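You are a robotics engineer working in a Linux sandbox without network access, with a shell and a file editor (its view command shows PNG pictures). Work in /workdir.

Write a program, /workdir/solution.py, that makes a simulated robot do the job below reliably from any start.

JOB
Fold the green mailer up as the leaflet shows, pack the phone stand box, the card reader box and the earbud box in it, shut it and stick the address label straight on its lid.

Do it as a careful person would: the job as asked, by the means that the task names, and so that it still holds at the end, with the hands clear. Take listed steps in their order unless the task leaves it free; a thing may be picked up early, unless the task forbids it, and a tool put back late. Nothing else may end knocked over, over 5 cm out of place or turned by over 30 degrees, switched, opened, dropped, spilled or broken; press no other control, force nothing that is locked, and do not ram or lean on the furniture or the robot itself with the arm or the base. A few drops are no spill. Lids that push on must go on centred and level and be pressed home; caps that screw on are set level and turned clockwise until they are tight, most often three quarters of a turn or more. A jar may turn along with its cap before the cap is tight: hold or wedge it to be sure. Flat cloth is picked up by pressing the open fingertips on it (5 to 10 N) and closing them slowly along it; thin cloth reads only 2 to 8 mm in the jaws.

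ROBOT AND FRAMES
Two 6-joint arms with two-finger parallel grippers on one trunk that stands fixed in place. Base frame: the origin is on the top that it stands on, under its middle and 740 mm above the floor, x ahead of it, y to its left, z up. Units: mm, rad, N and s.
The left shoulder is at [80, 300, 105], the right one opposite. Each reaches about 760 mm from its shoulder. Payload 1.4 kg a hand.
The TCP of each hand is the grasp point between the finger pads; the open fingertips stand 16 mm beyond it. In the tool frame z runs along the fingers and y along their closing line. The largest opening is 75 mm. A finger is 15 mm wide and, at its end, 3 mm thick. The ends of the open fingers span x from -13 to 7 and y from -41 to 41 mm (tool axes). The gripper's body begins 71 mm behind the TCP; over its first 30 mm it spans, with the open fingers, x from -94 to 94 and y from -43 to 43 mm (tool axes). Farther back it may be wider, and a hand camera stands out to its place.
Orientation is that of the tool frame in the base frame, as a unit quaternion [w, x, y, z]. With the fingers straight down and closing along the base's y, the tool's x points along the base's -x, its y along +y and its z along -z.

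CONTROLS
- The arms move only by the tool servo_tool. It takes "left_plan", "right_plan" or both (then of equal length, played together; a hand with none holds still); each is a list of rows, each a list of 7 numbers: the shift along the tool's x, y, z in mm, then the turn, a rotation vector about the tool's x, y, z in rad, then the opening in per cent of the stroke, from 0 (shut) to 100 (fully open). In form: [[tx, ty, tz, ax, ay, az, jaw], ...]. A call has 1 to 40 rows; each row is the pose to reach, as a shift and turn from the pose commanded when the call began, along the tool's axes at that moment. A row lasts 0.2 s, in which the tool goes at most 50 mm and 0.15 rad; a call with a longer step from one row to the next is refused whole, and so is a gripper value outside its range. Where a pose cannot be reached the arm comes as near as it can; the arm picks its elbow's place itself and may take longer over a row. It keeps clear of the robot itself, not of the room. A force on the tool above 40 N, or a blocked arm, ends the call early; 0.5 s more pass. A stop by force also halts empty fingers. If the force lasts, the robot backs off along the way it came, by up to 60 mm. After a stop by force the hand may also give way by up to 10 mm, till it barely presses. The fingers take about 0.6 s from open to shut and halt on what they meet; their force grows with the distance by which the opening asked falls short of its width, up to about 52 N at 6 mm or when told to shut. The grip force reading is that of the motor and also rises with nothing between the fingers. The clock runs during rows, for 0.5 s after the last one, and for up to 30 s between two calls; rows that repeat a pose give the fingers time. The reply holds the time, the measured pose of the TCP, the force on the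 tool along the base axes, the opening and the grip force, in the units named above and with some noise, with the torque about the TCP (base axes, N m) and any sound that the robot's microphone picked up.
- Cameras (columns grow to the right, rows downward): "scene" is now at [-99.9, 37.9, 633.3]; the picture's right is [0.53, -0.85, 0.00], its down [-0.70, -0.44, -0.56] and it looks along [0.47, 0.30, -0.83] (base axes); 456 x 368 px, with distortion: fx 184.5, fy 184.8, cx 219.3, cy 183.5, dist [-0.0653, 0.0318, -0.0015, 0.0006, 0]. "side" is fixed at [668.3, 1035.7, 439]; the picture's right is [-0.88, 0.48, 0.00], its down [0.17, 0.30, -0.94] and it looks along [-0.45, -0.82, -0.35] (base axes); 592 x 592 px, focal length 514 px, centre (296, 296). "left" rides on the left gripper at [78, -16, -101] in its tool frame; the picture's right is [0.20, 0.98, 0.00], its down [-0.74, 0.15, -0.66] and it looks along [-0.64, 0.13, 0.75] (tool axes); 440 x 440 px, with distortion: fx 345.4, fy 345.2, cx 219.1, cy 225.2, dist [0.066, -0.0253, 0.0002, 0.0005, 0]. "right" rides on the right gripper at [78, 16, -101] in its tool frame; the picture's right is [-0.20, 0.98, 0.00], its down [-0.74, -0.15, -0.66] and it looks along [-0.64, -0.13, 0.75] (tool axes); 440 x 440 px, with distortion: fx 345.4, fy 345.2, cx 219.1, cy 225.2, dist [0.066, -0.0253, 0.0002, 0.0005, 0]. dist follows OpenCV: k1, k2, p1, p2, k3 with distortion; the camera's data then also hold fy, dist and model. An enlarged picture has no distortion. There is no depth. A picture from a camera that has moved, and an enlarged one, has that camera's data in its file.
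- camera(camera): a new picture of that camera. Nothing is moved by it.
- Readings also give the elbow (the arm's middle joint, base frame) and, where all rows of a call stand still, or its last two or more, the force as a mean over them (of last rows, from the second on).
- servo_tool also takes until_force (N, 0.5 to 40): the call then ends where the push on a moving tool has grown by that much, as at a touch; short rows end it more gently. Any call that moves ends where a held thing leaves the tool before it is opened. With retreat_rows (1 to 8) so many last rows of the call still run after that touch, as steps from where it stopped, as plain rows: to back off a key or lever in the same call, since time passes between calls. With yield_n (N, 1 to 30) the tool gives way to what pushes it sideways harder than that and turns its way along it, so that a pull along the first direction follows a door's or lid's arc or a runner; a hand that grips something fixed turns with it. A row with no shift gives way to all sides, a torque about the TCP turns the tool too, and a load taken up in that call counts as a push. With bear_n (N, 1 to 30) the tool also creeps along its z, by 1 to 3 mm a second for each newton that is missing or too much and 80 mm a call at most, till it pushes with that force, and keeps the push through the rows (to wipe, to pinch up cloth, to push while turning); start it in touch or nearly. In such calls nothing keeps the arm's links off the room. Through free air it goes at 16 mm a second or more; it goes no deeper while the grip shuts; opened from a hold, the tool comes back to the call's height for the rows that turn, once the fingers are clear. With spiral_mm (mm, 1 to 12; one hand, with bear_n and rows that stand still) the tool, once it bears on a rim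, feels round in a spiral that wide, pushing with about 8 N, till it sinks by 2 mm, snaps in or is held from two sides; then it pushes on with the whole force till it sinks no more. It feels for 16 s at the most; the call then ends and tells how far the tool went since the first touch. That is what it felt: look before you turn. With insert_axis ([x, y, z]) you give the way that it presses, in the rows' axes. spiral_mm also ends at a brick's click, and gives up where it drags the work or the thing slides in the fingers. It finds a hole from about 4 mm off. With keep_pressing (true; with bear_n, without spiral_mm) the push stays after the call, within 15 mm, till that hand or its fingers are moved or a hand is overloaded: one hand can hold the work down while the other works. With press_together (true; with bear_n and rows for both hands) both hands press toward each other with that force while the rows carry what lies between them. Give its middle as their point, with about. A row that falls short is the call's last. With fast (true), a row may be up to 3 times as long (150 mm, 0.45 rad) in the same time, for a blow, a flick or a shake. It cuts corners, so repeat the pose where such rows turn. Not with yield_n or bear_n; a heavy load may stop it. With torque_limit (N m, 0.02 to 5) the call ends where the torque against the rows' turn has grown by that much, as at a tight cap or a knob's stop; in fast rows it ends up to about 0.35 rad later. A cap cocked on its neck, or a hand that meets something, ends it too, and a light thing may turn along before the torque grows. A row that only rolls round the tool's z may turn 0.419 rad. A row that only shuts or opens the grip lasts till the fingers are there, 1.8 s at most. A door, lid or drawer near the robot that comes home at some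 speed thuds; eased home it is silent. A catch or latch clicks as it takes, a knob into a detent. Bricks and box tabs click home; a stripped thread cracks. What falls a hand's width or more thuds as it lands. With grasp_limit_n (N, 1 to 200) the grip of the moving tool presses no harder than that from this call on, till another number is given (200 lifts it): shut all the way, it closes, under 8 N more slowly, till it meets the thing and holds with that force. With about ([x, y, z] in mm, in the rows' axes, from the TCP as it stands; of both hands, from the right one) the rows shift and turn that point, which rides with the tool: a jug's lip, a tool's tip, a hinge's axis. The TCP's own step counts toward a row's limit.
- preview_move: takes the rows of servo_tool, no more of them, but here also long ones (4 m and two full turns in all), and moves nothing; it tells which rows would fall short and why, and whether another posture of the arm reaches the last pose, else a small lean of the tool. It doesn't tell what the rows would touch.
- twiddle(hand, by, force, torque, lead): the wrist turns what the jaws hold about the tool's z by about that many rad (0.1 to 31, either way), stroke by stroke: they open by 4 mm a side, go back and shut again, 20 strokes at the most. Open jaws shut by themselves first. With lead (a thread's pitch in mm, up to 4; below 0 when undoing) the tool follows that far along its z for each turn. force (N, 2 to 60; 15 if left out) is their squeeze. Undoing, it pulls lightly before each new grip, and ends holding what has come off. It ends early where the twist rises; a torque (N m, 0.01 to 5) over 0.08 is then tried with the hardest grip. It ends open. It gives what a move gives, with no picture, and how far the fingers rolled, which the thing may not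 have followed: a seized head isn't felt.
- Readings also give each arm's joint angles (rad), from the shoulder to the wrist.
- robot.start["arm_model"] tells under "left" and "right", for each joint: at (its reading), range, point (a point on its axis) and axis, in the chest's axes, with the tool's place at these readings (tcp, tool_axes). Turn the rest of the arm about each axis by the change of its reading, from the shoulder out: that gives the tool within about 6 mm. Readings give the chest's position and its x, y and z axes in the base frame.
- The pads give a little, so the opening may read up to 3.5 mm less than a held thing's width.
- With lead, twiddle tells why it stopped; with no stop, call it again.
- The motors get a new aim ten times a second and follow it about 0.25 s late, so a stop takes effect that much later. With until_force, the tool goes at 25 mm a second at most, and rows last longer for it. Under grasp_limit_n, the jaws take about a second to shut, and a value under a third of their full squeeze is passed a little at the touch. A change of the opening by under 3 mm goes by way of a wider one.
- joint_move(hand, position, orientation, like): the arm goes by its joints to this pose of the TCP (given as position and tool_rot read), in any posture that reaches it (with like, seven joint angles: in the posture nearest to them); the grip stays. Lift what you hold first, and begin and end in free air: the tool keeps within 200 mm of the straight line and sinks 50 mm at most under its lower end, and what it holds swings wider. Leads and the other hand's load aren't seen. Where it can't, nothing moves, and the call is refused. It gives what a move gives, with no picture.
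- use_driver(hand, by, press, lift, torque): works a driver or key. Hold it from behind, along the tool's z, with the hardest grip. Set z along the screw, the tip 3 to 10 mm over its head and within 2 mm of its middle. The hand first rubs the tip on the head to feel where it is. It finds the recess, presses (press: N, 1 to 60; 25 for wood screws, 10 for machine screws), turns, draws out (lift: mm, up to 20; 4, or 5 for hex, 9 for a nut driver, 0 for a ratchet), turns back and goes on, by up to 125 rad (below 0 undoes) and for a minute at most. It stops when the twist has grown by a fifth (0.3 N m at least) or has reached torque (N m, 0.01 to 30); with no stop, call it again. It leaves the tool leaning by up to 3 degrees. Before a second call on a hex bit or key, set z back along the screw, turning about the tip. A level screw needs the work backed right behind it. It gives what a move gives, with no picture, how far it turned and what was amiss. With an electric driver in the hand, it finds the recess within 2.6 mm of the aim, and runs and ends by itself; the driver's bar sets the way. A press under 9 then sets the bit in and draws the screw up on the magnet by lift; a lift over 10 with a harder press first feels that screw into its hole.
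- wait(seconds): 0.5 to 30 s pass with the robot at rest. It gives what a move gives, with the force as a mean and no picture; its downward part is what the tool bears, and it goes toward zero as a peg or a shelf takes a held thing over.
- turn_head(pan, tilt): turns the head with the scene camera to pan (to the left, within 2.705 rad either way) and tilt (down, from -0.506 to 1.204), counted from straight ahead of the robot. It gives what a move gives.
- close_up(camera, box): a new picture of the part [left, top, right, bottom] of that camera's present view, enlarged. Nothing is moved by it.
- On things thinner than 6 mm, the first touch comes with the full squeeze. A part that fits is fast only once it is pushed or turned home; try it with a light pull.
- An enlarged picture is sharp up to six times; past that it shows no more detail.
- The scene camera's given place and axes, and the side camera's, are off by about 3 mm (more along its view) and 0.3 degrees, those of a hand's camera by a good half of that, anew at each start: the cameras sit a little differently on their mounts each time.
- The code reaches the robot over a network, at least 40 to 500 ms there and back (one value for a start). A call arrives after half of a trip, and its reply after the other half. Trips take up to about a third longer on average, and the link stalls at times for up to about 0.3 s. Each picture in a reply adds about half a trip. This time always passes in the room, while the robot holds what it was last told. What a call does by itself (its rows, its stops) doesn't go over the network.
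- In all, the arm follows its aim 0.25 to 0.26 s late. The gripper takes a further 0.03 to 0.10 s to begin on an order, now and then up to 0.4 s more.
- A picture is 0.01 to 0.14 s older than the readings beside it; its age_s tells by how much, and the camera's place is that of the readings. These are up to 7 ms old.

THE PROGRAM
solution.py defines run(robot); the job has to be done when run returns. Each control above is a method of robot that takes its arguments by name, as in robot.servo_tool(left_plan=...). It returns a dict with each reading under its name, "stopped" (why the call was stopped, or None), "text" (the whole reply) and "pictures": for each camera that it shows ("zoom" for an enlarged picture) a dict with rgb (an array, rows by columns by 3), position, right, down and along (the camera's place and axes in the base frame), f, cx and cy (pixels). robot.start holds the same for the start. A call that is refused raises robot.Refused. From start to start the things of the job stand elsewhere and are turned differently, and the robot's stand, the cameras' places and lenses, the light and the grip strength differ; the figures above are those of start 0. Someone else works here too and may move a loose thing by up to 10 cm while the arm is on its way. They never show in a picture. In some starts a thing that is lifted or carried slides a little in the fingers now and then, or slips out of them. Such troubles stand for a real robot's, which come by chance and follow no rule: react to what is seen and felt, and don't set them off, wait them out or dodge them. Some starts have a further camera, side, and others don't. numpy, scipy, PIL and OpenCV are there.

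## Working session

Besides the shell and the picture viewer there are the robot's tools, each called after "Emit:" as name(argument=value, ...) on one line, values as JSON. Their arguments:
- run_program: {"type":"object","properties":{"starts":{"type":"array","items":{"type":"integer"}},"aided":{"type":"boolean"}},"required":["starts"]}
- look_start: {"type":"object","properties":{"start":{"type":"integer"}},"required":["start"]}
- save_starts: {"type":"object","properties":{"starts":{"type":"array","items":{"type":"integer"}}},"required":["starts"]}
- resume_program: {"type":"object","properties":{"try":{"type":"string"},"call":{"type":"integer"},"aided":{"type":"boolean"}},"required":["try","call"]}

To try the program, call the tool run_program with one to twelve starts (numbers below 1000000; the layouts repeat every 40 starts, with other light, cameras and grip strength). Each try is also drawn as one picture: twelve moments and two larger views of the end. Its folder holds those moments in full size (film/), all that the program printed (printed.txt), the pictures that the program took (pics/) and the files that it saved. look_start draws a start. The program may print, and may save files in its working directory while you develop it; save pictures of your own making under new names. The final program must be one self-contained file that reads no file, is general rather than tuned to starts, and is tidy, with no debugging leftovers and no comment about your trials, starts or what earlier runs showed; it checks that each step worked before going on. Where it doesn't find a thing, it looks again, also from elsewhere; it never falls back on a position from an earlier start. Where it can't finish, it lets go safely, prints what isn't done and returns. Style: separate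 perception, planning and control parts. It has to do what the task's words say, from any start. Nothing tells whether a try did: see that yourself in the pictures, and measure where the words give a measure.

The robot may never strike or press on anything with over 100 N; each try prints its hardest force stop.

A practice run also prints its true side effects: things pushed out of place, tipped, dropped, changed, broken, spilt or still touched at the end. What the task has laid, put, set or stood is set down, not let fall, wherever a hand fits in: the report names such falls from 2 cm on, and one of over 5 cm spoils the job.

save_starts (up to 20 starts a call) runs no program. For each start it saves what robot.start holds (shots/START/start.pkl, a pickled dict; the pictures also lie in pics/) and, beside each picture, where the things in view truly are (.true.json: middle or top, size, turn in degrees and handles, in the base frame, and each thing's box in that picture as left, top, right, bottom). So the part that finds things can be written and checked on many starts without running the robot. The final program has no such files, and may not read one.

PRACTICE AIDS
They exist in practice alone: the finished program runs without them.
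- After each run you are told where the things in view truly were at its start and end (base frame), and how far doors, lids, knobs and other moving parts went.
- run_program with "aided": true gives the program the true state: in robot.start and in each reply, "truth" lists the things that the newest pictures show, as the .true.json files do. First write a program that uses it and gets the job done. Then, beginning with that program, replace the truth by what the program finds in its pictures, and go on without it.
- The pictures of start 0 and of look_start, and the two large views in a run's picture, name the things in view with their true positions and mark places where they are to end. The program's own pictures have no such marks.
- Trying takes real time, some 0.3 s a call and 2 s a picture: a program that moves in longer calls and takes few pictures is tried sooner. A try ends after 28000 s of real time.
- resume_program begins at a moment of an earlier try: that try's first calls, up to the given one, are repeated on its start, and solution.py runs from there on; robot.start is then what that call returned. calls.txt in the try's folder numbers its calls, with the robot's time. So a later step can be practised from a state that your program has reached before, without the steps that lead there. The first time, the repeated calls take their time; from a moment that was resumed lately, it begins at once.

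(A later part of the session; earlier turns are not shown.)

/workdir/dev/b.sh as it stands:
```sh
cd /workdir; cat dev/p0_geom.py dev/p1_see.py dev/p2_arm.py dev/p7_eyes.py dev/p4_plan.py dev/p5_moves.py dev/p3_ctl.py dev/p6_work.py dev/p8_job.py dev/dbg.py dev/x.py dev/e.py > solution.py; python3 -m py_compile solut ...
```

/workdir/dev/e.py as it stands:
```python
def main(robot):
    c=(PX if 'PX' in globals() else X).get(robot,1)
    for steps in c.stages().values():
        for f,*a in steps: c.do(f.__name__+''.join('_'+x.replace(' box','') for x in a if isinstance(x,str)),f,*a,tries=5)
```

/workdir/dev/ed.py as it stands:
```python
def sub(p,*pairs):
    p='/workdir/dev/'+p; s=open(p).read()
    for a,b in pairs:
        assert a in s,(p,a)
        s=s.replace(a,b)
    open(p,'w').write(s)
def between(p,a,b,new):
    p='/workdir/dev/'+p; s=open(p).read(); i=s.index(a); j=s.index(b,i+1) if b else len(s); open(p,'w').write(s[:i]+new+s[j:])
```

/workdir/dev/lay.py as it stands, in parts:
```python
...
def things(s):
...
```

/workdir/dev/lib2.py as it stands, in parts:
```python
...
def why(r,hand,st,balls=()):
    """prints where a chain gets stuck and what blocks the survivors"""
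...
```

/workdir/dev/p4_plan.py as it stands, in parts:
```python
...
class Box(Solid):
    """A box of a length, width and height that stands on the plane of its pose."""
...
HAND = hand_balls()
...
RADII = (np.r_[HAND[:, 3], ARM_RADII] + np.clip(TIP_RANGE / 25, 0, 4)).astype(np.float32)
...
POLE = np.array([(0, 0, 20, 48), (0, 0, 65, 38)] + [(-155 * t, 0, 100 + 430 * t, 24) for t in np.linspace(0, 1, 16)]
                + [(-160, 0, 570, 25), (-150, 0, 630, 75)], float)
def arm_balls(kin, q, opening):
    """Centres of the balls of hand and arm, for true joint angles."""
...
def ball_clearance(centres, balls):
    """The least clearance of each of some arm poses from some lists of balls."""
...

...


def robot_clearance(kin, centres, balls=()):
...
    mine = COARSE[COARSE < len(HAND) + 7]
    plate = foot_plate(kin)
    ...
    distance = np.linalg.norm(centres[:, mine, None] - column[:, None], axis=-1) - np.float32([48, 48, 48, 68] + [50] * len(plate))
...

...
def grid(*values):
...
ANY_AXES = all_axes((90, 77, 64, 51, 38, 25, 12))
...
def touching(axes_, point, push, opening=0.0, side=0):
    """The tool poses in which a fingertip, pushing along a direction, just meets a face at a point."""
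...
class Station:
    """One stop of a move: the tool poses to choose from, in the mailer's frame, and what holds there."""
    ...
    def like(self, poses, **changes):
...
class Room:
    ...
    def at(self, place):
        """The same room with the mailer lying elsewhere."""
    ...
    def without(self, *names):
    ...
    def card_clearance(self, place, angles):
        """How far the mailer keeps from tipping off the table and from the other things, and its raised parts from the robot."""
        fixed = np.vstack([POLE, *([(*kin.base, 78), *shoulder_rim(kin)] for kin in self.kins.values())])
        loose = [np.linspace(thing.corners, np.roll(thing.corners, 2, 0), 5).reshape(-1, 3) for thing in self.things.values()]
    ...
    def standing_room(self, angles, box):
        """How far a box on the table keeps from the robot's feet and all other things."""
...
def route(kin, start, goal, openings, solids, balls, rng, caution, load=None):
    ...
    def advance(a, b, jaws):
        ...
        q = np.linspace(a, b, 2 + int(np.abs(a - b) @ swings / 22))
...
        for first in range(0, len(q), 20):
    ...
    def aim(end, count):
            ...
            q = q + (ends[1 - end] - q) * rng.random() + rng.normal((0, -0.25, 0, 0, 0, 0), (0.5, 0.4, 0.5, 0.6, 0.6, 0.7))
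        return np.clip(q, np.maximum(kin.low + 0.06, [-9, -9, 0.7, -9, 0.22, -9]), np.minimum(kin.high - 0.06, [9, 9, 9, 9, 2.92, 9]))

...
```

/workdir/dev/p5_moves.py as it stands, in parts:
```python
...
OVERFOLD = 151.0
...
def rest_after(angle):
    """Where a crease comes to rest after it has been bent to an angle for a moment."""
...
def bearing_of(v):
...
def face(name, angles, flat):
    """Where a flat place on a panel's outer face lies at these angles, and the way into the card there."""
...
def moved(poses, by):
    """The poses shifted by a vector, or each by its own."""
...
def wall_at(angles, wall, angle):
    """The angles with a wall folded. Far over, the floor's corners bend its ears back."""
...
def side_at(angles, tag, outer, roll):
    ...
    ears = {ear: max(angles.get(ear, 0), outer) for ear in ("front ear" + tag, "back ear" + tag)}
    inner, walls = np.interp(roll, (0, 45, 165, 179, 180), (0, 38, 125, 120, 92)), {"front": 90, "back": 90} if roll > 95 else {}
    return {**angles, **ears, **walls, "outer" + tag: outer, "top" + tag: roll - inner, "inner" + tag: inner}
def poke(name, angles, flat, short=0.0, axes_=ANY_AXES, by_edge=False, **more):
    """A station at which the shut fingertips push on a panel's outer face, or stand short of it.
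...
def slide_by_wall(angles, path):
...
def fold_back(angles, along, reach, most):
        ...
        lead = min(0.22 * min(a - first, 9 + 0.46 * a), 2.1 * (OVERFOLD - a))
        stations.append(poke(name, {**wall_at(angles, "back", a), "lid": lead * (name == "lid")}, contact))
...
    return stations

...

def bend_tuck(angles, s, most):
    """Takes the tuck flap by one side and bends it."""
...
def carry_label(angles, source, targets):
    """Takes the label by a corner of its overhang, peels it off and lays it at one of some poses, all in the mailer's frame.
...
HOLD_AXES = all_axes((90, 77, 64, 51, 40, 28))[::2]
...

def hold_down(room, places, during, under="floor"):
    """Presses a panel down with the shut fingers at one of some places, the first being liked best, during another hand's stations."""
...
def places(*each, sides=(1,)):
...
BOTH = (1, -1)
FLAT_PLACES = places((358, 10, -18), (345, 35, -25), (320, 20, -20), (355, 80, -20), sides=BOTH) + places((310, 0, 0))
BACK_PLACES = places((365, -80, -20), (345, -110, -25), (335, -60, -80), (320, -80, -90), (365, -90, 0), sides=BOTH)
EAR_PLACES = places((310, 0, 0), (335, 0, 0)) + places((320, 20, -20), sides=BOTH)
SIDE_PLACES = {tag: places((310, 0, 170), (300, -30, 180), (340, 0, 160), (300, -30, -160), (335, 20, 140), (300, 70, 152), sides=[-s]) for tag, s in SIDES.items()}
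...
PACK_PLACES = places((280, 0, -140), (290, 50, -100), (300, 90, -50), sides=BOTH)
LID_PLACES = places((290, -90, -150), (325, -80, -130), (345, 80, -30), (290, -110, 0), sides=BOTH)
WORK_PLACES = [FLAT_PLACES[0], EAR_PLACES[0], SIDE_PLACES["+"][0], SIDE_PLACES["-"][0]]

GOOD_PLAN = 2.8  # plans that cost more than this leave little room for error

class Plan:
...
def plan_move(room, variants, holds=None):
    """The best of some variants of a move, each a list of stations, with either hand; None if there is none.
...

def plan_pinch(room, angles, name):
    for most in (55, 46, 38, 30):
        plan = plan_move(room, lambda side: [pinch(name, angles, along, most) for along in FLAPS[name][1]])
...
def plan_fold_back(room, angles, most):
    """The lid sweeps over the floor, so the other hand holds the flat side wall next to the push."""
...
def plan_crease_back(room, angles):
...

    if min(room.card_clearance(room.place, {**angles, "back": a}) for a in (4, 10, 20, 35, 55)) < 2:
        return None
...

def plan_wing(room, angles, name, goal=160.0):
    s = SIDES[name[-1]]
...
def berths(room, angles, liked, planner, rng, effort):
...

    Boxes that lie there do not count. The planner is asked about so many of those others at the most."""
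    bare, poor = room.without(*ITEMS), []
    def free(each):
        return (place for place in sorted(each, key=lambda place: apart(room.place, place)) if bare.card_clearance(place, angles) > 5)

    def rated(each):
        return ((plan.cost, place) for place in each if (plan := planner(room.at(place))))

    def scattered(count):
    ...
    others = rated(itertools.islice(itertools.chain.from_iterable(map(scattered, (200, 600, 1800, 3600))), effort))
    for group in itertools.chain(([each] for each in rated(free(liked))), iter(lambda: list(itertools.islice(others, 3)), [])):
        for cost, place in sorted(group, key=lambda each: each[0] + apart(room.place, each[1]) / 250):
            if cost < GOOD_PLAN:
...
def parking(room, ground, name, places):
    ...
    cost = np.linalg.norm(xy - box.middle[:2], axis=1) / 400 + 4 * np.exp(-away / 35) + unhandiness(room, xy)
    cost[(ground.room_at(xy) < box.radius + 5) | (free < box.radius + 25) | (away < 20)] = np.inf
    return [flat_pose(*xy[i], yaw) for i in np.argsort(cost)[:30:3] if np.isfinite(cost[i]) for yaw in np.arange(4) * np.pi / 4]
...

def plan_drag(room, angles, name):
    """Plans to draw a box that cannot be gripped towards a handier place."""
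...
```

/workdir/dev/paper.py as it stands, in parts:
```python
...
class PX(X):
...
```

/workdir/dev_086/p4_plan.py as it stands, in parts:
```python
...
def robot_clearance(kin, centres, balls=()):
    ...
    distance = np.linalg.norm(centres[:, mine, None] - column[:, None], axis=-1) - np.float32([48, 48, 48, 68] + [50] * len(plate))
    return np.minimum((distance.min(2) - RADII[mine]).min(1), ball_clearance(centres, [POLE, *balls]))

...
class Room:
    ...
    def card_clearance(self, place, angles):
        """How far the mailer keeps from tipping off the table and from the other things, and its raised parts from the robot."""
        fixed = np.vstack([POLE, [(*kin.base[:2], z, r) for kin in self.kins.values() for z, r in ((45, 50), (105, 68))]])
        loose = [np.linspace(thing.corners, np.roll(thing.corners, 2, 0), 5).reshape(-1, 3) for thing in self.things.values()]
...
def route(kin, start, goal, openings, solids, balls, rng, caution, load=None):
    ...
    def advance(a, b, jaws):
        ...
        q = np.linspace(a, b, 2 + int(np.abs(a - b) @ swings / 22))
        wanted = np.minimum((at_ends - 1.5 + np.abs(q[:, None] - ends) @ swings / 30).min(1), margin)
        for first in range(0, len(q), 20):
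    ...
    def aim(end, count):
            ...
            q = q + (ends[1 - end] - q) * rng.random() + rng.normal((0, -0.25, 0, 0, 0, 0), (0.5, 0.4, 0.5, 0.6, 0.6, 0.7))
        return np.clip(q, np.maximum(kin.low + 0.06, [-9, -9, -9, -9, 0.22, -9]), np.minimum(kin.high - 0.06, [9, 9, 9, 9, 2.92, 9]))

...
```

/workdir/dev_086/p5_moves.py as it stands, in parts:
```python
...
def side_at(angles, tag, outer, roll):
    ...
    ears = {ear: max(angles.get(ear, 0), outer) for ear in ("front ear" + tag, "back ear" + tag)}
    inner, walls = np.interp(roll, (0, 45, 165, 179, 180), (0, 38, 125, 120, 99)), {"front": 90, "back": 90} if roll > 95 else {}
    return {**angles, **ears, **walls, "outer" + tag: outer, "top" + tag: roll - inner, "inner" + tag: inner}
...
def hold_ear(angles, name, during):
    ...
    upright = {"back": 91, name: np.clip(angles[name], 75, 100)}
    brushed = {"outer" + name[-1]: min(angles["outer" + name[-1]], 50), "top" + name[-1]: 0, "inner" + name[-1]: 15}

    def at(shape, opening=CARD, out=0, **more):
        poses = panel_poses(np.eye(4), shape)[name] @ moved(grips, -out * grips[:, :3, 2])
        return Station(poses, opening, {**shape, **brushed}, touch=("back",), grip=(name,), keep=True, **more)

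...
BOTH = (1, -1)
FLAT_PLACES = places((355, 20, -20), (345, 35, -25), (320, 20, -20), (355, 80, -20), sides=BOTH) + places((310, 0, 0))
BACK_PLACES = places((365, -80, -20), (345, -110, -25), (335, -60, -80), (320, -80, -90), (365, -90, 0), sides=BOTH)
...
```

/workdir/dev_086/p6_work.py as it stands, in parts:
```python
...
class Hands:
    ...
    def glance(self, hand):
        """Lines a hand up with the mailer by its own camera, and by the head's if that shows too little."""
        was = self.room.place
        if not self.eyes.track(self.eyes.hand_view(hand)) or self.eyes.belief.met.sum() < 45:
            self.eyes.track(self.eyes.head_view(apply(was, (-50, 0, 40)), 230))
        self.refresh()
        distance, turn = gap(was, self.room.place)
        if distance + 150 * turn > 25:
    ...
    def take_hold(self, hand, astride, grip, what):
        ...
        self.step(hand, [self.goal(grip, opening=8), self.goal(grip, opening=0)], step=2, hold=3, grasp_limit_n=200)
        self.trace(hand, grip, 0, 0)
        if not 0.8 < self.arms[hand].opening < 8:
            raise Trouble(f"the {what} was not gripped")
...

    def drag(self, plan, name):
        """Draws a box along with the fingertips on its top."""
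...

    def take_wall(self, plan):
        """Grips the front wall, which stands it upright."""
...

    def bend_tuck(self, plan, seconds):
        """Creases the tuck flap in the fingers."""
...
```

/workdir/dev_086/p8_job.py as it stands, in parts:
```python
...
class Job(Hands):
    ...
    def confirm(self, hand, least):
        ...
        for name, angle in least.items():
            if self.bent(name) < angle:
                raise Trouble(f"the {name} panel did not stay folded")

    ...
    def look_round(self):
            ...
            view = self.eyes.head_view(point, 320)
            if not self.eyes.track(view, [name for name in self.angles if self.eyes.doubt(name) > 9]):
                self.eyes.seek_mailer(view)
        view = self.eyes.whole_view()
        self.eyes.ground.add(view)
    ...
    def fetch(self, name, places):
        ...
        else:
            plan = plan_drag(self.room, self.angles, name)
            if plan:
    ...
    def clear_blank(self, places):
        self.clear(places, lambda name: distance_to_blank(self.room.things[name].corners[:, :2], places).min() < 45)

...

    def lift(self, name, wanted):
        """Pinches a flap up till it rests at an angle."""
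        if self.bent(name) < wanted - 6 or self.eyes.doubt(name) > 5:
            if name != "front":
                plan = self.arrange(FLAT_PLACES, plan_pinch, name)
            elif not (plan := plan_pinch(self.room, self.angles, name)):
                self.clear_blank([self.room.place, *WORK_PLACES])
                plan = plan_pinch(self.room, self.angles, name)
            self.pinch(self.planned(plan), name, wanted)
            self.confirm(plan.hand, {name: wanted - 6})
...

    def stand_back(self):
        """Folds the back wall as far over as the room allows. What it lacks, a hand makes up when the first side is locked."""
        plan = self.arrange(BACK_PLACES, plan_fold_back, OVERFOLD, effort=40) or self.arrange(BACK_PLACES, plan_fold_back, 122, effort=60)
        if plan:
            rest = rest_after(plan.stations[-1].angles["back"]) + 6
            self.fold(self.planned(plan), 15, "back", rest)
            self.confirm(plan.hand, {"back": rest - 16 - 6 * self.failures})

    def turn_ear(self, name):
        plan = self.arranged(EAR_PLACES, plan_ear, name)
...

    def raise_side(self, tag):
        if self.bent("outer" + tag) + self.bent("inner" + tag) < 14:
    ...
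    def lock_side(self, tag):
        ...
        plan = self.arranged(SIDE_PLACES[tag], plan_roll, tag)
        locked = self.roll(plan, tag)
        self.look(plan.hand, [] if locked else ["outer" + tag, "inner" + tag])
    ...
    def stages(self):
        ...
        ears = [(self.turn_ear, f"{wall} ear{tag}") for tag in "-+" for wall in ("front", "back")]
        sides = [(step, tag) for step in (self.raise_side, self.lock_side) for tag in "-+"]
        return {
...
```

```bash
cd /workdir/dev; cat > e1.py <<'E'
from ed import *
sub('p4_plan.py',
('''def robot_clearance(kin, centres, balls=()):
    """How far each arm pose keeps from the pole and some balls, and its hand from its own foot plate and upper arm."""
''','''def shoulder_rim(kin):
    """Balls round the casing of a shoulder, under which a rising panel would be caught."""
    return [(*(kin.base[:2] + 66 * np.array([np.cos(a), np.sin(a)])), 55, 30) for a in np.arange(14) * np.pi / 7]


def robot_clearance(kin, centres, balls=()):
    """How far each arm pose keeps from the pole, the other arm's foot and some balls, and its hand from its own foot and upper arm."""
'''),
('''    return np.minimum((distance.min(2) - RADII[mine]).min(1), ball_clearance(centres, [POLE, *balls]))''',
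'''    far_foot = np.c_[np.vstack([plate, kin.base]) * [1, -1, 1], [50] * len(plate) + [78]]
    return np.minimum((distance.min(2) - RADII[mine]).min(1), ball_clearance(centres, [POLE, far_foot, *balls]))'''),
('''[(*kin.base[:2], z, r) for kin in self.kins.values() for z, r in ((45, 50), (105, 68))]])''','''*([(*kin.base, 78), *shoulder_rim(kin)] for kin in self.kins.values())])'''),
('''[-9, -9, -9, -9, 0.22, -9]''','''[-9, -9, 0.7, -9, 0.22, -9]'''),
('''        wanted = np.minimum((at_ends - 1.5 + np.abs(q[:, None] - ends) @ swings / 30).min(1), margin)''',
'''        wanted = np.minimum((at_ends - 1.5 + np.abs(q[:, None] - ends) @ swings / np.where(at_ends < -3, 12, 30)).min(1), margin)'''),
)
sub('p5_moves.py',
('''(0, 38, 125, 120, 99))''','''(0, 38, 125, 120, 92))'''),
('''        stations.append(poke(name, {**wall_at(angles, "back", a), "lid": lead * (name == "lid")}, contact))
''','''        stations.append(poke(name, {**wall_at(angles, "back", a), "lid": lead * (name == "lid")}, contact))
    for station in stations[1:]:  # the hand may lift the lid a little as it comes in under it
        station.angles = {**station.angles, "back": max(station.angles["back"], first + 8)}
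'''),
('''    brushed = {"outer" + name[-1]: min(angles["outer" + name[-1]], 50), "top" + name[-1]: 0, "inner" + name[-1]: 15}
''',''),('{**shape, **brushed}','shape'),
('places((355, 20, -20),','places((358, 10, -18),'),
)
E
python3 e1.py; cat > /tmp/a.py <<'E'
from paper import *
np.set_printoptions(suppress=True,precision=0,linewidth=200)
o=[]
for f in sorted(glob.glob('/workdir/runs/086*/bad_*.pkl')):
    c=from_ck(f); m=re.search(r'(left|right) hand out of reach.*would meet the (\S+)',c.arms.reply.get('text',''))
    if m: h=m[1]; a=c.arms[h]; o.append('%s %.0f %s'%(f[23:-4],robot_clearance(a.kin,arm_balls(a.kin,a.true_q[None],a.opening))[0],a.tip))
print(o)
f2=lambda T:'b%.0f d%.0f'%(bearing_of(T[:3,2]),np.degrees(np.arcsin(-T[2,2])))
for s in (40,67,71,78,49):
    c=from_ck(glob.glob('/workdir/runs/086_start%d/ck_lift_back*'%s)[0]); r=c.room.without(*ITEMS); o=[]
    for P in [r.place,FLAT_PLACES[0]]+BACK_PLACES:
        cl=r.card_clearance(P,c.angles)
        if cl<5: o.append('c%.0f'%cl); continue
        p=plan_fold_back(r.at(P),c.angles,OVERFOLD); o.append('-' if not p else '%s%.1f %s %s'%(p.hand[0],p.cost,f2(p.stations[0].pose),p.stations[-1].touch[0]))
    print(s,'back %.0f lid %.0f'%(c.angles['back'],c.angles['lid']),' | '.join(o))
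E
sh /tmp/py /tmp/a.py
```

```text
['42/bad_275 -28 [181. 127.  55.]', '42/bad_290 -22 [178. 132.  73.]', '44/bad_188 -21 [ 175. -135.   54.]', '44/bad_202 -18 [ 191. -160.   63.]', '44/bad_229 -18 [ 188. -150.   74.]', '63/bad_255 4 [174.  60.  62.]', '70/bad_115 -35 [  61. -159.   30.]', '70/bad_79 -9 [ 171. -219.   44.]', '70/bad_97 -36 [  61. -158.   29.]']
40 back 40 lid -0 - | - | l1.1 b-29 d12 lid | r1.0 b29 d12 lid | l1.4 b-43 d12 lid | r1.3 b43 d12 lid | l1.3 b0 d12 lid | r1.1 b0 d12 lid | l1.2 b0 d12 lid | r1.8 b0 d12 lid | - | -
67 back 40 lid 0 - | - | l1.1 b-29 d12 lid | r1.1 b29 d12 lid | l1.5 b-43 d12 lid | r1.4 b43 d12 lid | l1.3 b0 d12 lid | r1.1 b0 d12 lid | l1.3 b0 d12 lid | r1.8 b0 d12 lid | - | -
71 back 40 lid 0 l1.2 b-14 d12 lid | - | l1.0 b-29 d12 lid | r1.0 b29 d12 lid | l1.3 b-43 d12 lid | r1.5 b43 d12 lid | l1.1 b0 d12 lid | r1.1 b0 d12 lid | l1.1 b0 d12 lid | r1.1 b0 d12 lid | - | -
78 back 41 lid 0 l1.6 b-43 d12 lid | c-1 | l3.0 b18 d38 lid | c-1 | - | c-1 | c-1 | c-1 | c-1 | c-1 | c1 | c-1
49 back 42 lid 0 - | l1.7 b-16 d25 back | l1.0 b-29 d12 lid | r1.0 b29 d12 lid | l1.2 b-43 d12 lid | r1.3 b43 d12 lid | l1.1 b0 d12 lid | r1.2 b0 d25 lid | l1.1 b0 d12 lid | r1.2 b0 d25 lid | r2.1 b0 d25 back | l1.8 b0 d25 back
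```

```bash
cd /workdir/dev; sed -i 's/\[50\] \* len(plate) + \[78\]\]/[44] * len(plate) + [76]]/' p4_plan.py; cat > /tmp/a.py <<'E'
from paper import *
s=int(sys.argv[1])
c=from_ck(glob.glob('/workdir/runs/086_start%d/ck_lift_back*'%s)[0]); r=c.room.without(*ITEMS)
A0={**c.angles,'back':0}; AF={n:0 for n in c.angles}; AF['front']=50
f=lambda p:'  - ' if not p else '%s%.1f'%(p.hand[0],p.cost)
for x in (350,370):
  for y in (-45,-15,15):
    o=[]
    for yaw in (-25,-12,0):
        P=flat_pose(x,y,np.radians(yaw)); R=r.at(P)
        o.append(' '.join([f(plan_pinch(R,AF,'inner-')),f(plan_pinch(R,AF,'inner+')),f(plan_bend_front(R,AF)),f(plan_crease_back(R,A0)),f(plan_fold_back(R,c.angles,OVERFOLD))]))
    print(x,'%3d'%y,' | '.join(o))
E
time (sh /tmp/py /tmp/a.py 40 > /tmp/o1 & sh /tmp/py /tmp/a.py 67 > /tmp/o2; wait); cat /tmp/o1 /tmp/o2
```

```text
350 -45 r1.0 l0.5 r0.2   -  r1.0 | r0.8 l0.6 r0.3   -  l1.4 | r0.6 l0.8   -    -  r1.4
350 -15 r0.9 l0.5 r0.3 r0.6   -  | r0.8 l0.6 r0.3   -    -  | r0.6 l0.8   -    -  r1.5
350  15 l0.9 l0.5 r0.3 r0.7 l1.2 | r0.9 l0.5 r0.2   -    -  | r0.8 l0.6   -    -  l1.6
370 -45 r1.0 l0.5 r0.3 r0.6 r0.9 | r0.8 l0.6 r0.3 r0.5 r1.1 | r0.6 l0.9   -  r0.5 r1.2
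370 -15 r0.9 l0.5 r0.3 r0.6 l1.0 | r0.8 l0.6   -  r0.5 l1.0 | r0.6 l0.8   -  r0.5 r1.1
370  15 r1.1 l0.5 r0.3 r0.6 l1.2 | r0.9 l0.5 r0.2 r0.5 l1.1 | r0.8 l0.6   -  r0.6 l1.1
350 -45 r0.8 l0.5 r0.2   -  r1.0 | r0.7 l0.6 r0.2   -  l1.4 | r0.6 l0.9   -    -  r1.4
350 -15 r1.4 l0.5 r0.2 r1.1   -  | r0.9 l0.6 r0.3   -    -  | r0.6 l0.8   -    -  r1.5
350  15 l0.9 l0.5 r0.3 r1.1 l1.2 | r0.8 l0.5 r0.4   -    -  | r0.8 l0.6   -    -  l1.7
370 -45 r0.8 l0.5 r0.2 r0.7 l1.1 | r0.7 l0.6 r0.2 r0.5 r1.0 | r0.6 l0.9   -  r0.6 r1.2
370 -15 r1.5 l0.5 r0.3 r0.9 l1.1 | r0.9 l0.6 r0.3 r0.5 l1.1 | r0.6 l0.8   -  r0.5 r1.1
370  15 r1.0 l0.5 r0.3 r0.7 l1.2 | r0.9 l0.5 r0.2 r0.5 l1.2 | r0.8 l0.6   -  l0.5 l1.2
real	0m20.992s
user	0m39.032s
sys	0m0.782s
```

```bash
cd /workdir/dev; cat > e1.py <<'E'
from ed import *
sub('p5_moves.py',
('places((358, 10, -18), (345, 35, -25),','places((370, -15, -24), (355, 15, -25),'),
('BACK_PLACES = places((365, -80, -20),','BACK_PLACES = places((372, -20, -22), (370, -45, -20), (365, -80, -20),'),
('''def bend_tuck(angles, s, most):''','''def lean_lid(angles, along):
    """Pushes the upright lid back a little, by its inner face."""
    def at(lid, short=0.0, **more):
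        shape = {**angles, "lid": lid}
        point, inward = face("lid", shape, (-200, along))
        return Station(touching(ANY_AXES, point + (CARD + short) * inward, -inward), 0.0, shape, touch=("lid",),
                       bias=np.where(ANY_AXES[:, :, 2] @ inward < 0.2, 0.0, np.inf), **more)

    return [at(angles["lid"], 16, tag="near")] + [at(lid, keep=True) for lid in np.linspace(angles["lid"], -31, 3)]


def bend_tuck(angles, s, most):'''),
('''def plan_wing(room''','''def plan_lean_lid(room, angles):
    return plan_move(room, lambda side: [lean_lid(angles, side * along) for along in (70, 30)],
                     lambda stations, side: hold_down(room, [(x, -y * side) for y in (30, 55) for x in (0, 25)], stations))


def plan_wing(room'''),
('''        return (place for place in sorted(each, key=lambda place: apart(room.place, place)) if bare.card_clearance(place, angles) > 5)
''','''        return (place for place in sorted(each, key=lambda place: apart(room.place, place)) if bare.card_clearance(place, angles) > 5)

    def littered(place):
        return room.card_clearance(place, angles) < 5
'''),
('rated(free(liked))','rated(sorted(free(liked), key=littered))'),
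('''each[0] + apart(room.place, each[1]) / 250)''','''each[0] + apart(room.place, each[1]) / 250 + littered(each[1]))'''),
('Boxes that lie there do not count.','Boxes may lie there.'),
('(away < 20)]','(away < BERTH + 3)]'),
('''GOOD_PLAN = 2.8''','''BERTH = 25.0  # how far the boxes are kept from the blank
GOOD_PLAN = 2.8'''),
)
between('p5_moves.py','def plan_drag(',None,'''def shifts(*lengths):
    length, bearing = grid(lengths, np.radians(np.arange(0, 360, 20)))
    return length[:, None] * np.c_[np.cos(bearing), np.sin(bearing), 0 * bearing]


def plan_drag(room, angles, name, places):
    """Plans to draw a box towards a handier spot or, if it can be gripped as it is, away from the blank at some places."""
    box, rest, ways = room.things[name], room.without(name), np.vstack([np.zeros(3), shifts(50, 90, 130)])
    ends = (box.middle + ways)[:, :2]
    cost = np.log(0.3 + unhandiness(room, ends)) + np.linalg.norm(ways, axis=1) / 400
    if can_grip(room, angles, name):
        cost += np.maximum(BERTH + 15 + box.radius - distance_to_blank(ends, places), 0) / 15
        cost[cost > cost[0] - 0.3] = np.inf
    cost[0], least = np.inf, min(rest.standing_room(angles, box) - 1, 8)
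    for way in ways[[i for i in np.argsort(cost)[:25] if np.isfinite(cost[i])]]:
        if all(rest.standing_room(angles, Box(shift(way * t) @ box.pose, box.size)) > least for t in (0.2, 0.4, 0.6, 0.8, 1)):
            plan = plan_move(room, lambda side: [drag(room, angles, name, way)])
            if plan:
                return plan
    return None


def plan_drag_blank(room, angles):
    """Plans to draw the flat blank to where its front wall can be pinched up."""
    least, ways = min(room.card_clearance(room.place, {}) - 0.5, 4), shifts(40, 70, 100, 130)
    for way in sorted(ways, key=lambda way: np.linalg.norm(way) + 0.6 * np.linalg.norm(room.place[:3, 3] + way - FLAT_PLACES[0][:3, 3])):
        path = [shift(way * t) @ room.place for t in np.linspace(0, 1, 5)]
        if (room_to_rise(room.at(path[-1]), angles, "front") > 14 and all(room.card_clearance(place, {}) >= least for place in path)
                and plan_pinch(room.at(path[-1]), angles, "front")):
            plan = plan_move(room, lambda side: [drag_blank(angles, path)])
            if plan:
                return plan
    return None
''')
sub('p5_moves.py',
('''def hold_down(room''','''def drag_blank(angles, path):
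    """Draws the flat blank along some places, with the shut fingertips on its middle."""
    poses = touching(HOLD_AXES, np.array([-70, 0, CARD]), -EZ)
    first = Station(moved(poses, 25 * EZ), 0.0, angles, touch=("table", "floor", "back"), bias=3 * (1 + poses[:, 2, 2]), tag="above")
    return [first] + [first.like(poses, place=place) for place in path] + [first.like(first.poses, place=path[-1])]


def hold_down(room'''),
('''def plan_pinch(room, angles, name):
''','''def room_to_rise(room, angles, name):
    """The least clearance of the mailer while a flat wall rises."""
    return min(room.card_clearance(room.place, {**angles, name: a}) for a in (4, 10, 20, 35, 55, 90))


def plan_pinch(room, angles, name):
    if room_to_rise(room.without(*room.things), angles, name) < min(room.without(*room.things).card_clearance(room.place, {}), 0):
        return None
'''),
('''    if min(room.card_clearance(room.place, {**angles, "back": a}) for a in (4, 10, 20, 35, 55)) < 2:''','''    if room_to_rise(room, angles, "back") < 2:'''),
)
sub('p6_work.py',
('''        self.trace(hand, grip, 0, 0)
        if not 0.8''','''        if self.arms[hand].opening > 5:
            self.step(hand, [Goal(opening=0)], hold=3)
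        self.trace(hand, grip, 0, 0)
        if not 0.8'''),
('''            self.eyes.track(self.eyes.head_view(apply(was, (-50, 0, 40)), 230))
        self.refresh()
''','''            seen = self.eyes.track(self.eyes.head_view(apply(was, (-50, 0, 40)), 230)) or seen
        self.refresh()
        if not seen:
            raise Trouble("the mailer is not seen as it should be")
'''),
('''        was = self.room.place
        if not self.eyes.track(self.eyes.hand_view(hand)) or self''','''        was, seen = self.room.place, self.eyes.track(self.eyes.hand_view(hand))
        if not seen or self'''),
('''    def bend_tuck(self''','''    def lean_lid(self, plan):
        hand, stations = plan.hand, plan.stations
        self.prepare(plan)
        self.follow(hand, stations)
        self.arms.wait(4)
        self.trace(hand, stations[-1], 0, 0)
        self.step(hand, [self.goal(station) for station in stations[-2::-1]], step=10)
        self.let_go()
        self.expect({"lid": -9}, 8, slip=4)

    def bend_tuck(self'''),
)
between('p6_work.py','    def drag(self','    def take_wall','''    def draw_along(self, hand, poses, force):
        """Presses the fingertips on a thing at the first of some poses and draws it along the others."""
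        self.step(hand, [Goal(shift(12 * EZ) @ poses[0])])
        self.arms.settle([hand], tolerance=2)
        found, pull = self.press(hand, poses[0], force) @ inv(poses[0]), 3 * unit((poses[-1] - poses[0])[:3, 3])
        self.step(hand, [Goal(found @ T, force=pull - force * EZ) for T in poses[1:]], step=12, hold=1)
        self.step(hand, [Goal(found @ poses[-1]), Goal(shift(25 * EZ) @ found @ poses[-1])], step=12)

    def drag(self, plan, name):
        """Draws a box along with the fingertips on its top."""
        _, *along, off = plan.stations
        self.prepare(plan)
        start = shift(apply(self.find_again(plan.hand, name), self.room.things[name].middle) - self.room.things[name].middle) @ self.room.place
        self.draw_along(plan.hand, [start @ each.pose for each in along], 7)
        self.eyes.belief.put(name, [*off.things[name].pose[:2, 3], yaw_of(off.things[name].pose)], [12, 12, 0.3])

    def drag_blank(self, plan):
        self.prepare(plan)
        self.draw_along(plan.hand, [self.goal(each).pose for each in plan.stations[1:-1]], 7)
        self.expect(place=plan.stations[-1].place, slip=12)

''')
sub('p8_job.py',
('tries=6','tries=8'),
('plan_drag(self.room, self.angles, name)','plan_drag(self.room, self.angles, name, places)'),
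('places).min() < 45)','places).min() < BERTH)'),
('''            if self.bent(name) < angle:
''','''            if self.eyes.doubt(name) > 7.5 and self.failures < 3:
                raise Trouble(f"the {name} panel is not seen")
            if self.bent(name) < angle:
'''),
('''            if not self.eyes.track(view, [name for name in self.angles if self.eyes.doubt(name) > 9]):
                self.eyes.seek_mailer(view)
''','''            if not (self.eyes.track(view, [name for name in self.angles if self.eyes.doubt(name) > 9]) or self.eyes.seek_mailer(view)):
                raise Trouble("the mailer is not found")
'''),
('''            if name != "front":
                plan = self.arrange(FLAT_PLACES, plan_pinch, name)
            elif not (plan := plan_pinch(self.room, self.angles, name)):
                self.clear_blank([self.room.place, *WORK_PLACES])
                plan = plan_pinch(self.room, self.angles, name)
            self.pinch''','''            plan = self.free_front() if name == "front" else self.arrange(FLAT_PLACES, plan_pinch, name)
            self.pinch'''),
('''    def lift(self''','''    def free_front(self):
        """A plan to pinch up the front wall. If need be, boxes are moved and the blank is drawn along first."""
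        for count in range(4):
            if plan := plan_pinch(self.room, self.angles, "front"):
                break
            if plan := plan_drag_blank(self.room, self.angles):
                self.drag_blank(plan)
                self.look_round()
            else:
                self.clear_blank([self.room.place, blend(self.room.place, shift(FLAT_PLACES[0][:3, 3] - self.room.place[:3, 3]) @ self.room.place, 0.3), *WORK_PLACES])
        else:
            return plan_pinch(self.room, self.angles, "front")
        return plan

    def lift(self'''),
('''        sides = [(step, tag) for step in (self.raise_side, self.lock_side) for tag in "-+"]''','''        sides = [(step, tag) for tag in "-+" for step in (self.raise_side, self.lock_side)]'''),
)
between('p8_job.py','    def stand_back','    def turn_ear','''    def stand_back(self):
        """Folds the back wall as far over as the room allows. What it lacks, a hand makes up when the first side is locked."""
        self.lift_back()
        plan = self.arrange(BACK_PLACES, plan_fold_back, OVERFOLD, effort=40) or self.arrange(BACK_PLACES, plan_fold_back, 122, effort=60)
        rest = rest_after(self.planned(plan).stations[-1].angles["back"]) + 6
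        self.fold(plan, 15, "back", rest)
        self.confirm(plan.hand, {"back": rest - 16 - 6 * self.failures})

''')
between('p8_job.py','    def raise_side','        locked = self.roll','''    def lean_back(self):
        """Pushes the lid back if it is so upright that a side wall would catch on its wing. Tells whether it did."""
        plan = self.angles["back"] + self.angles["lid"] > 86 and plan_lean_lid(self.room, self.angles)
        if plan:
            self.lean_lid(self.planned(plan))
            self.look(plan.hand, ["lid"])
        return bool(plan)

    def ready_side(self, tag, liked, planner):
        """A plan for a side wall, after turning ears in that have sprung back and leaning the lid out of the way."""
        self.lean_back()
        for name in ("front ear" + tag, "back ear" + tag):
            if self.angles[name] < EAR_IN and self.angles["outer" + tag] < 60:
                self.turn_ear(name)
        plan = self.arranged(liked, planner, tag)
        return self.arranged(liked, planner, tag) if self.lean_back() else plan

    def raise_side(self, tag):
        if self.bent("outer" + tag) + self.bent("inner" + tag) < 12:
            self.lift("inner" + tag, 20)
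        plan = self.ready_side(tag, EAR_PLACES + SIDE_PLACES[tag], plan_curl)
        self.fold(plan, 3, "outer" + tag, 50)
        self.expect({"inner" + tag: self.angles["inner" + tag]}, 10)
        self.confirm(plan.hand, {"outer" + tag: SIDE_UP, "inner" + tag: 0})

    def lock_side(self, tag):
        """Rolls an inner wall over till its tabs click, after making up for what has sprung back."""
        if self.angles["outer" + tag] < SIDE_UP - 4:
            self.raise_side(tag)
        plan = self.ready_side(tag, SIDE_PLACES[tag], plan_roll)
''')
E
python3 e1.py; cat > /tmp/a.py <<'E'
from paper import *
seen={}
for f in sorted(glob.glob('/workdir/runs/*/ck_survey*')): seen[int(f.split('start')[1].split('/')[0])%40]=f
o=[]
for k,f in sorted(seen.items()):
    try: c=from_ck(f); r=c.room; P=r.place; o.append('%s(%.0f,%.0f,%.0f) %.0f'%(f.split('start')[1].split('/')[0],*P[:2,3],np.degrees(yaw_of(P)),room_to_rise(r.without(*r.things),c.angles,'front')))
    except Exception as e: o.append('%d %r'%(k,e))
print('; '.join(o))
E
sh /tmp/py /tmp/a.py; TO=100 sh pp.sh 41 53 70 40
```

```text
40(305,334,-17) 25; 41(309,280,0) 25; 42(241,243,-15) -0; 44(296,-255,21) 25; 5(287,472,114) 25; 6(269,-226,6) 25; 49(296,206,-13) 25; 53(251,444,148) -16; 18(270,169,13) 25; 21(239,190,-25) 18; 63(258,95,-4) 25; 24(239,166,14) 13; 25(312,293,-35) 25; 66(185,97,-67) 19; 67(268,214,-20) 0; 29(405,252,4) 25; 70(260,229,12) 25; 71(240,208,5) -0; 35 AttributeError("'Room' object has no attribute 'fixtures'"); 37(293,371,98) 7; 78(316,-244,-32) 25; 39(143,84,171) -40
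== 41
lfront(309,280,0) fff>settle_in(370,-15,-24) linner- linner+ sfront lback sback fe- >be-(335,0,-0) fe+ be+ raise- >lock-(335,20,140) raise+ >lock+(340,0,-160) >wing+(280,95,-150) wing- pack_phon >pack_card(280,0,140) >pack_earb(280,0,-140) >crease_tu(290,-90,-150) 
  shut_lid: no way to do it was found

  shut_lid: no way to do it was found

  shut_lid: no way to do it was found

  FAIL shut_lid failed

== 53
f
  lift: no way to do it was found

  lift: no way to do it was found

  lift: no way to do it was found

  FAIL lift failed

== 70
lfront(260,229,12) ff>settle_in(370,-15,-24) linner- linner+ sfront lback sback fe- be- >fe+(335,0,-0) be+ raise- >lock-(335,20,140) raise+ >lock+(300,30,180) wing+ wing- fpack_phon(300,30,180) f
  pack: no way to do it was found
f
  pack: no way to do it was found
f
  pack: no way to do it was found

  FAIL pack failed

== 40
lfront(305,334,-17) fff>settle_in(370,-15,-24) linner- linner+ sfront lback sback fe- be- >fe+(335,0,-0) be+ raise- >lock-(335,20,140) raise+ >lock+(300,30,180) wing+ wing- fffff
  pack: no way to do it was found
fffff
  pack: no way to do it was found
fffff
  pack: no way to do it was found

  FAIL pack failed
```

```bash
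cd /workdir/dev; ls /tmp/pp | grep -i "41_crease\|70_pack\|40_turn_wing_wing-"; grep fetch /tmp/pp70.txt /tmp/pp40.txt /tmp/pp53.txt | head -16 | cut -c8- | tr -s ' '; cat > /tmp/a.py <<'E'
from paper import *
np.set_printoptions(suppress=True,precision=0,linewidth=200)
f=lambda p:'-' if not p else '%s%.1f'%(p.hand[0],p.cost)
c=from_ck('/tmp/pp/start41_crease_tuck.pkl'); r=c.room; print(ang(c.angles))
print([(round(r.card_clearance(P,c.angles)),f(plan_label(r.at(P),c.angles)),f(plan_tuck_in(r.at(P),c.angles)),f(plan_tuck_in(r.at(P),{**c.angles,'lid':0}))) for P in LID_PLACES+EAR_PLACES])
print('label',c.eyes.belief['label']*[1,1,57.3])
for h in HANDS: why(r,h,carry_label({**c.angles,**SHUT},label_source(r),[flat_pose(*LABEL_SPOT, yaw, 70) for yaw in (-np.pi / 2, np.pi / 2)]))
for s in (53,39,37,5):
    c=from_ck(sorted(glob.glob('/workdir/runs/*_start%d/ck_survey*'%s))[-1]); r=c.room
    print(s,{n[:4]:v.middle[:2] for n,v in {**r.things,**r.fixtures}.items() if 'wall' not in n},r.card_clearance(r.place,{}),cv2.boxPoints(cv2.minAreaRect(r.table)).ravel())
E
sh /tmp/py /tmp/a.py
```

```text
start40_turn_wing_wing-.pkl
start41_crease_tuck.pkl
start70_pack_phone_stand.pkl
70.txt: fetch earbu [146. -20.] True [ 300. -400.]
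70.txt: fetch card [ 60. -162.] False [ 60. -162.]
70.txt: fetch phone [ 159. -230.] True [ 281. -186.]
70.txt: fetch card [ 60. -162.] False [ 60. -162.]
70.txt: fetch card [ 60. -162.] False [ 60. -162.]
70.txt: fetch card [ 60. -162.] False [ 60. -162.]
40.txt: fetch phone [250. -46.] True [ 225. -325.]
40.txt: fetch card [116. 26.] True [375. 625.]
40.txt: fetch earbu [340. -79.] True [ 400. -325.]
40.txt: fetch phone [ 225. -325.] True [ 275. -325.]
40.txt: fetch phone [ 275. -325.] True [ 275. -325.]
40.txt: fetch phone [ 275. -325.] True [ 275. -325.]
40.txt: fetch phone [ 275. -325.] True [ 275. -325.]
40.txt: fetch phone [ 275. -325.] True [ 275. -325.]
40.txt: fetch phone [ 275. -325.] True [ 275. -325.]
40.txt: fetch phone [ 275. -325.] True [ 275. -325.]
front=90 back=84 tuck=54 fe+=90 be+=90 outer+=90 top+=88 inner+=92 wing+=95 fe-=90 be-=90 outer-=90 top-=88 inner-=92 wing-=95
[(25, '-', 'l3.0', 'l3.0'), (25, '-', 'r3.0', 'r3.0'), (25, '-', 'l3.0', 'l3.0'), (25, '-', 'r3.0', 'r3.0'), (25, '-', 'r0.6', 'r0.6'), (25, '-', 'l0.6', 'l0.6'), (25, '-', 'l1.9', 'l1.9'), (25, '-', 'r0.8', 'r0.8'), (25, '-', 'r0.4', 'r0.4'), (25, '-', 'r0.4', 'r0.4'), (25, '-', 'r0.3', 'r0.3'), (25, '-', 'l0.3', 'l0.3')]
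label [  54.  492. -112.]
  stuck left 3 / 14 peel n 30 reach 0 []
  stuck right 0 / 14 above n 2016 reach 336 [('(-142,-0,90)', 'robot', -51.5), ('(-142,-0,90)', 'robot', -51.5)]
53 {'phon': array([578., 386.]), 'card': array([548., 520.]), 'earb': array([437., 715.]), 'feed': array([179.,  20.]), 'labe': array([142.,  28.]), 'leaf': array([615., 100.])} 4.635508385302728 [ -900.  -509.  -368. -1053.  1131.   416.   599.   959.]
39 {'phon': array([165., 422.]), 'card': array([298., 465.]), 'earb': array([119., 549.]), 'feed': array([ 270., -160.]), 'labe': array([ 238., -141.]), 'leaf': array([558., 112.])} -3.4807211627988144e-14 [  -64.   784.   -64. -1000.   688. -1000.   688.   784.]
37 {'phon': array([601., 499.]), 'card': array([331., 596.]), 'earb': array([426., 636.]), 'feed': array([179., -14.]), 'labe': array([144.,  -2.]), 'leaf': array([597.,  99.])} 6.718989663366557 [ -896.  -528.  -364. -1060.  1116.   420.   584.   952.]
5 {'phon': array([567., 587.]), 'card': array([562., 389.]), 'earb': array([432., 662.]), 'feed': array([212., -44.]), 'labe': array([182., -22.]), 'leaf': array([672., 160.])} 4.987202991226127 [ -896.  -520.  -364. -1052.  1112.   424.   580.   956.]
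```

```bash
cd /workdir/dev; cat > /tmp/a.py <<'E'
from paper import *
np.set_printoptions(suppress=True,precision=0,linewidth=200)
f=lambda p:'-' if not p else '%s%.1f'%(p.hand[0],p.cost)
c=from_ck('/tmp/pp/start40_turn_wing_wing-.pkl'); r=c.room; print(ang(c.angles)); n='phone stand box'
print(can_grip(r,c.angles,n),c.eyes.belief[n]*[1,1,57.3],[(round(r.card_clearance(P,c.angles)),f(plan_pack(r.at(P),c.angles,n)),bool(mailer_path(r,c.angles,P))) for P in PACK_PLACES])
for h in HANDS: why(r,h,slide_by_wall(c.angles,[r.place]))
for f_,h in (('44/bad_188','left'),('44/bad_202','left'),('42/bad_275','right'),('42/bad_290','right'),('70/bad_115','left')):
    c=from_ck('/workdir/runs/086_start%s.pkl'%f_); a=c.arms[h]; k=copy.copy(a.kin); k.adopt(0*k.errors); b=arm_balls(k,a.q,a.opening); b[:,1]=np.abs(b[:,1]); o=[]
    for z in (40,60,80,100,130):
        m=(b[:,2]-RADII<z)&(np.arange(len(b))<len(HAND)+8); d=np.where(m,np.hypot(b[:,0]-80,b[:,1]-300)-RADII,999); o.append('z%d:%.0f%s'%(z,d.min(),b[d.argmin(),:2]))
    print(f_,*o)
im=cv2.imread(sorted(glob.glob('/workdir/runs/086_start70/film/*'))[0]); print(im.shape); cv2.imwrite('/workdir/m.png',cv2.resize(im,None,fx=700/im.shape[1],fy=700/im.shape[1]))
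E
sh /tmp/py /tmp/a.py
```

```text
front=90 back=84 fe+=90 be+=90 outer+=90 top+=88 inner+=92 wing+=95 fe-=90 be-=90 outer-=90 top-=88 inner-=92 wing-=95
True [ 225. -325.   45.] [(25, '-', True), (25, '-', True), (25, '-', True), (25, '-', True), (25, '-', True), (25, '-', True)]
  ok left 0.1 (90,78,180)
  ok right 0.1 (-90,78,-180)
44/bad_188 z40:999[175. 144.] z60:93[ 65. 191.] z80:84[ 79. 198.] z100:83[ 94. 201.] z130:78[ 92. 206.]
44/bad_202 z40:999[192. 168.] z60:64[ 84. 219.] z80:64[ 84. 219.] z100:63[ 76. 211.] z130:63[ 76. 211.]
42/bad_275 z40:999[161. 145.] z60:90[ 53. 196.] z80:84[ 66. 199.] z100:82[ 82. 201.] z130:80[ 80. 203.]
42/bad_290 z40:999[161. 147.] z60:106[ 62. 178.] z80:81[ 70. 203.] z100:81[ 70. 203.] z130:81[ 70. 203.]
70/bad_115 z40:123[ 87. 177.] z60:110[ 85. 189.] z80:91[ 84. 208.] z100:66[ 80. 217.] z130:46[ 68. 238.]
(400, 640, 3)
```

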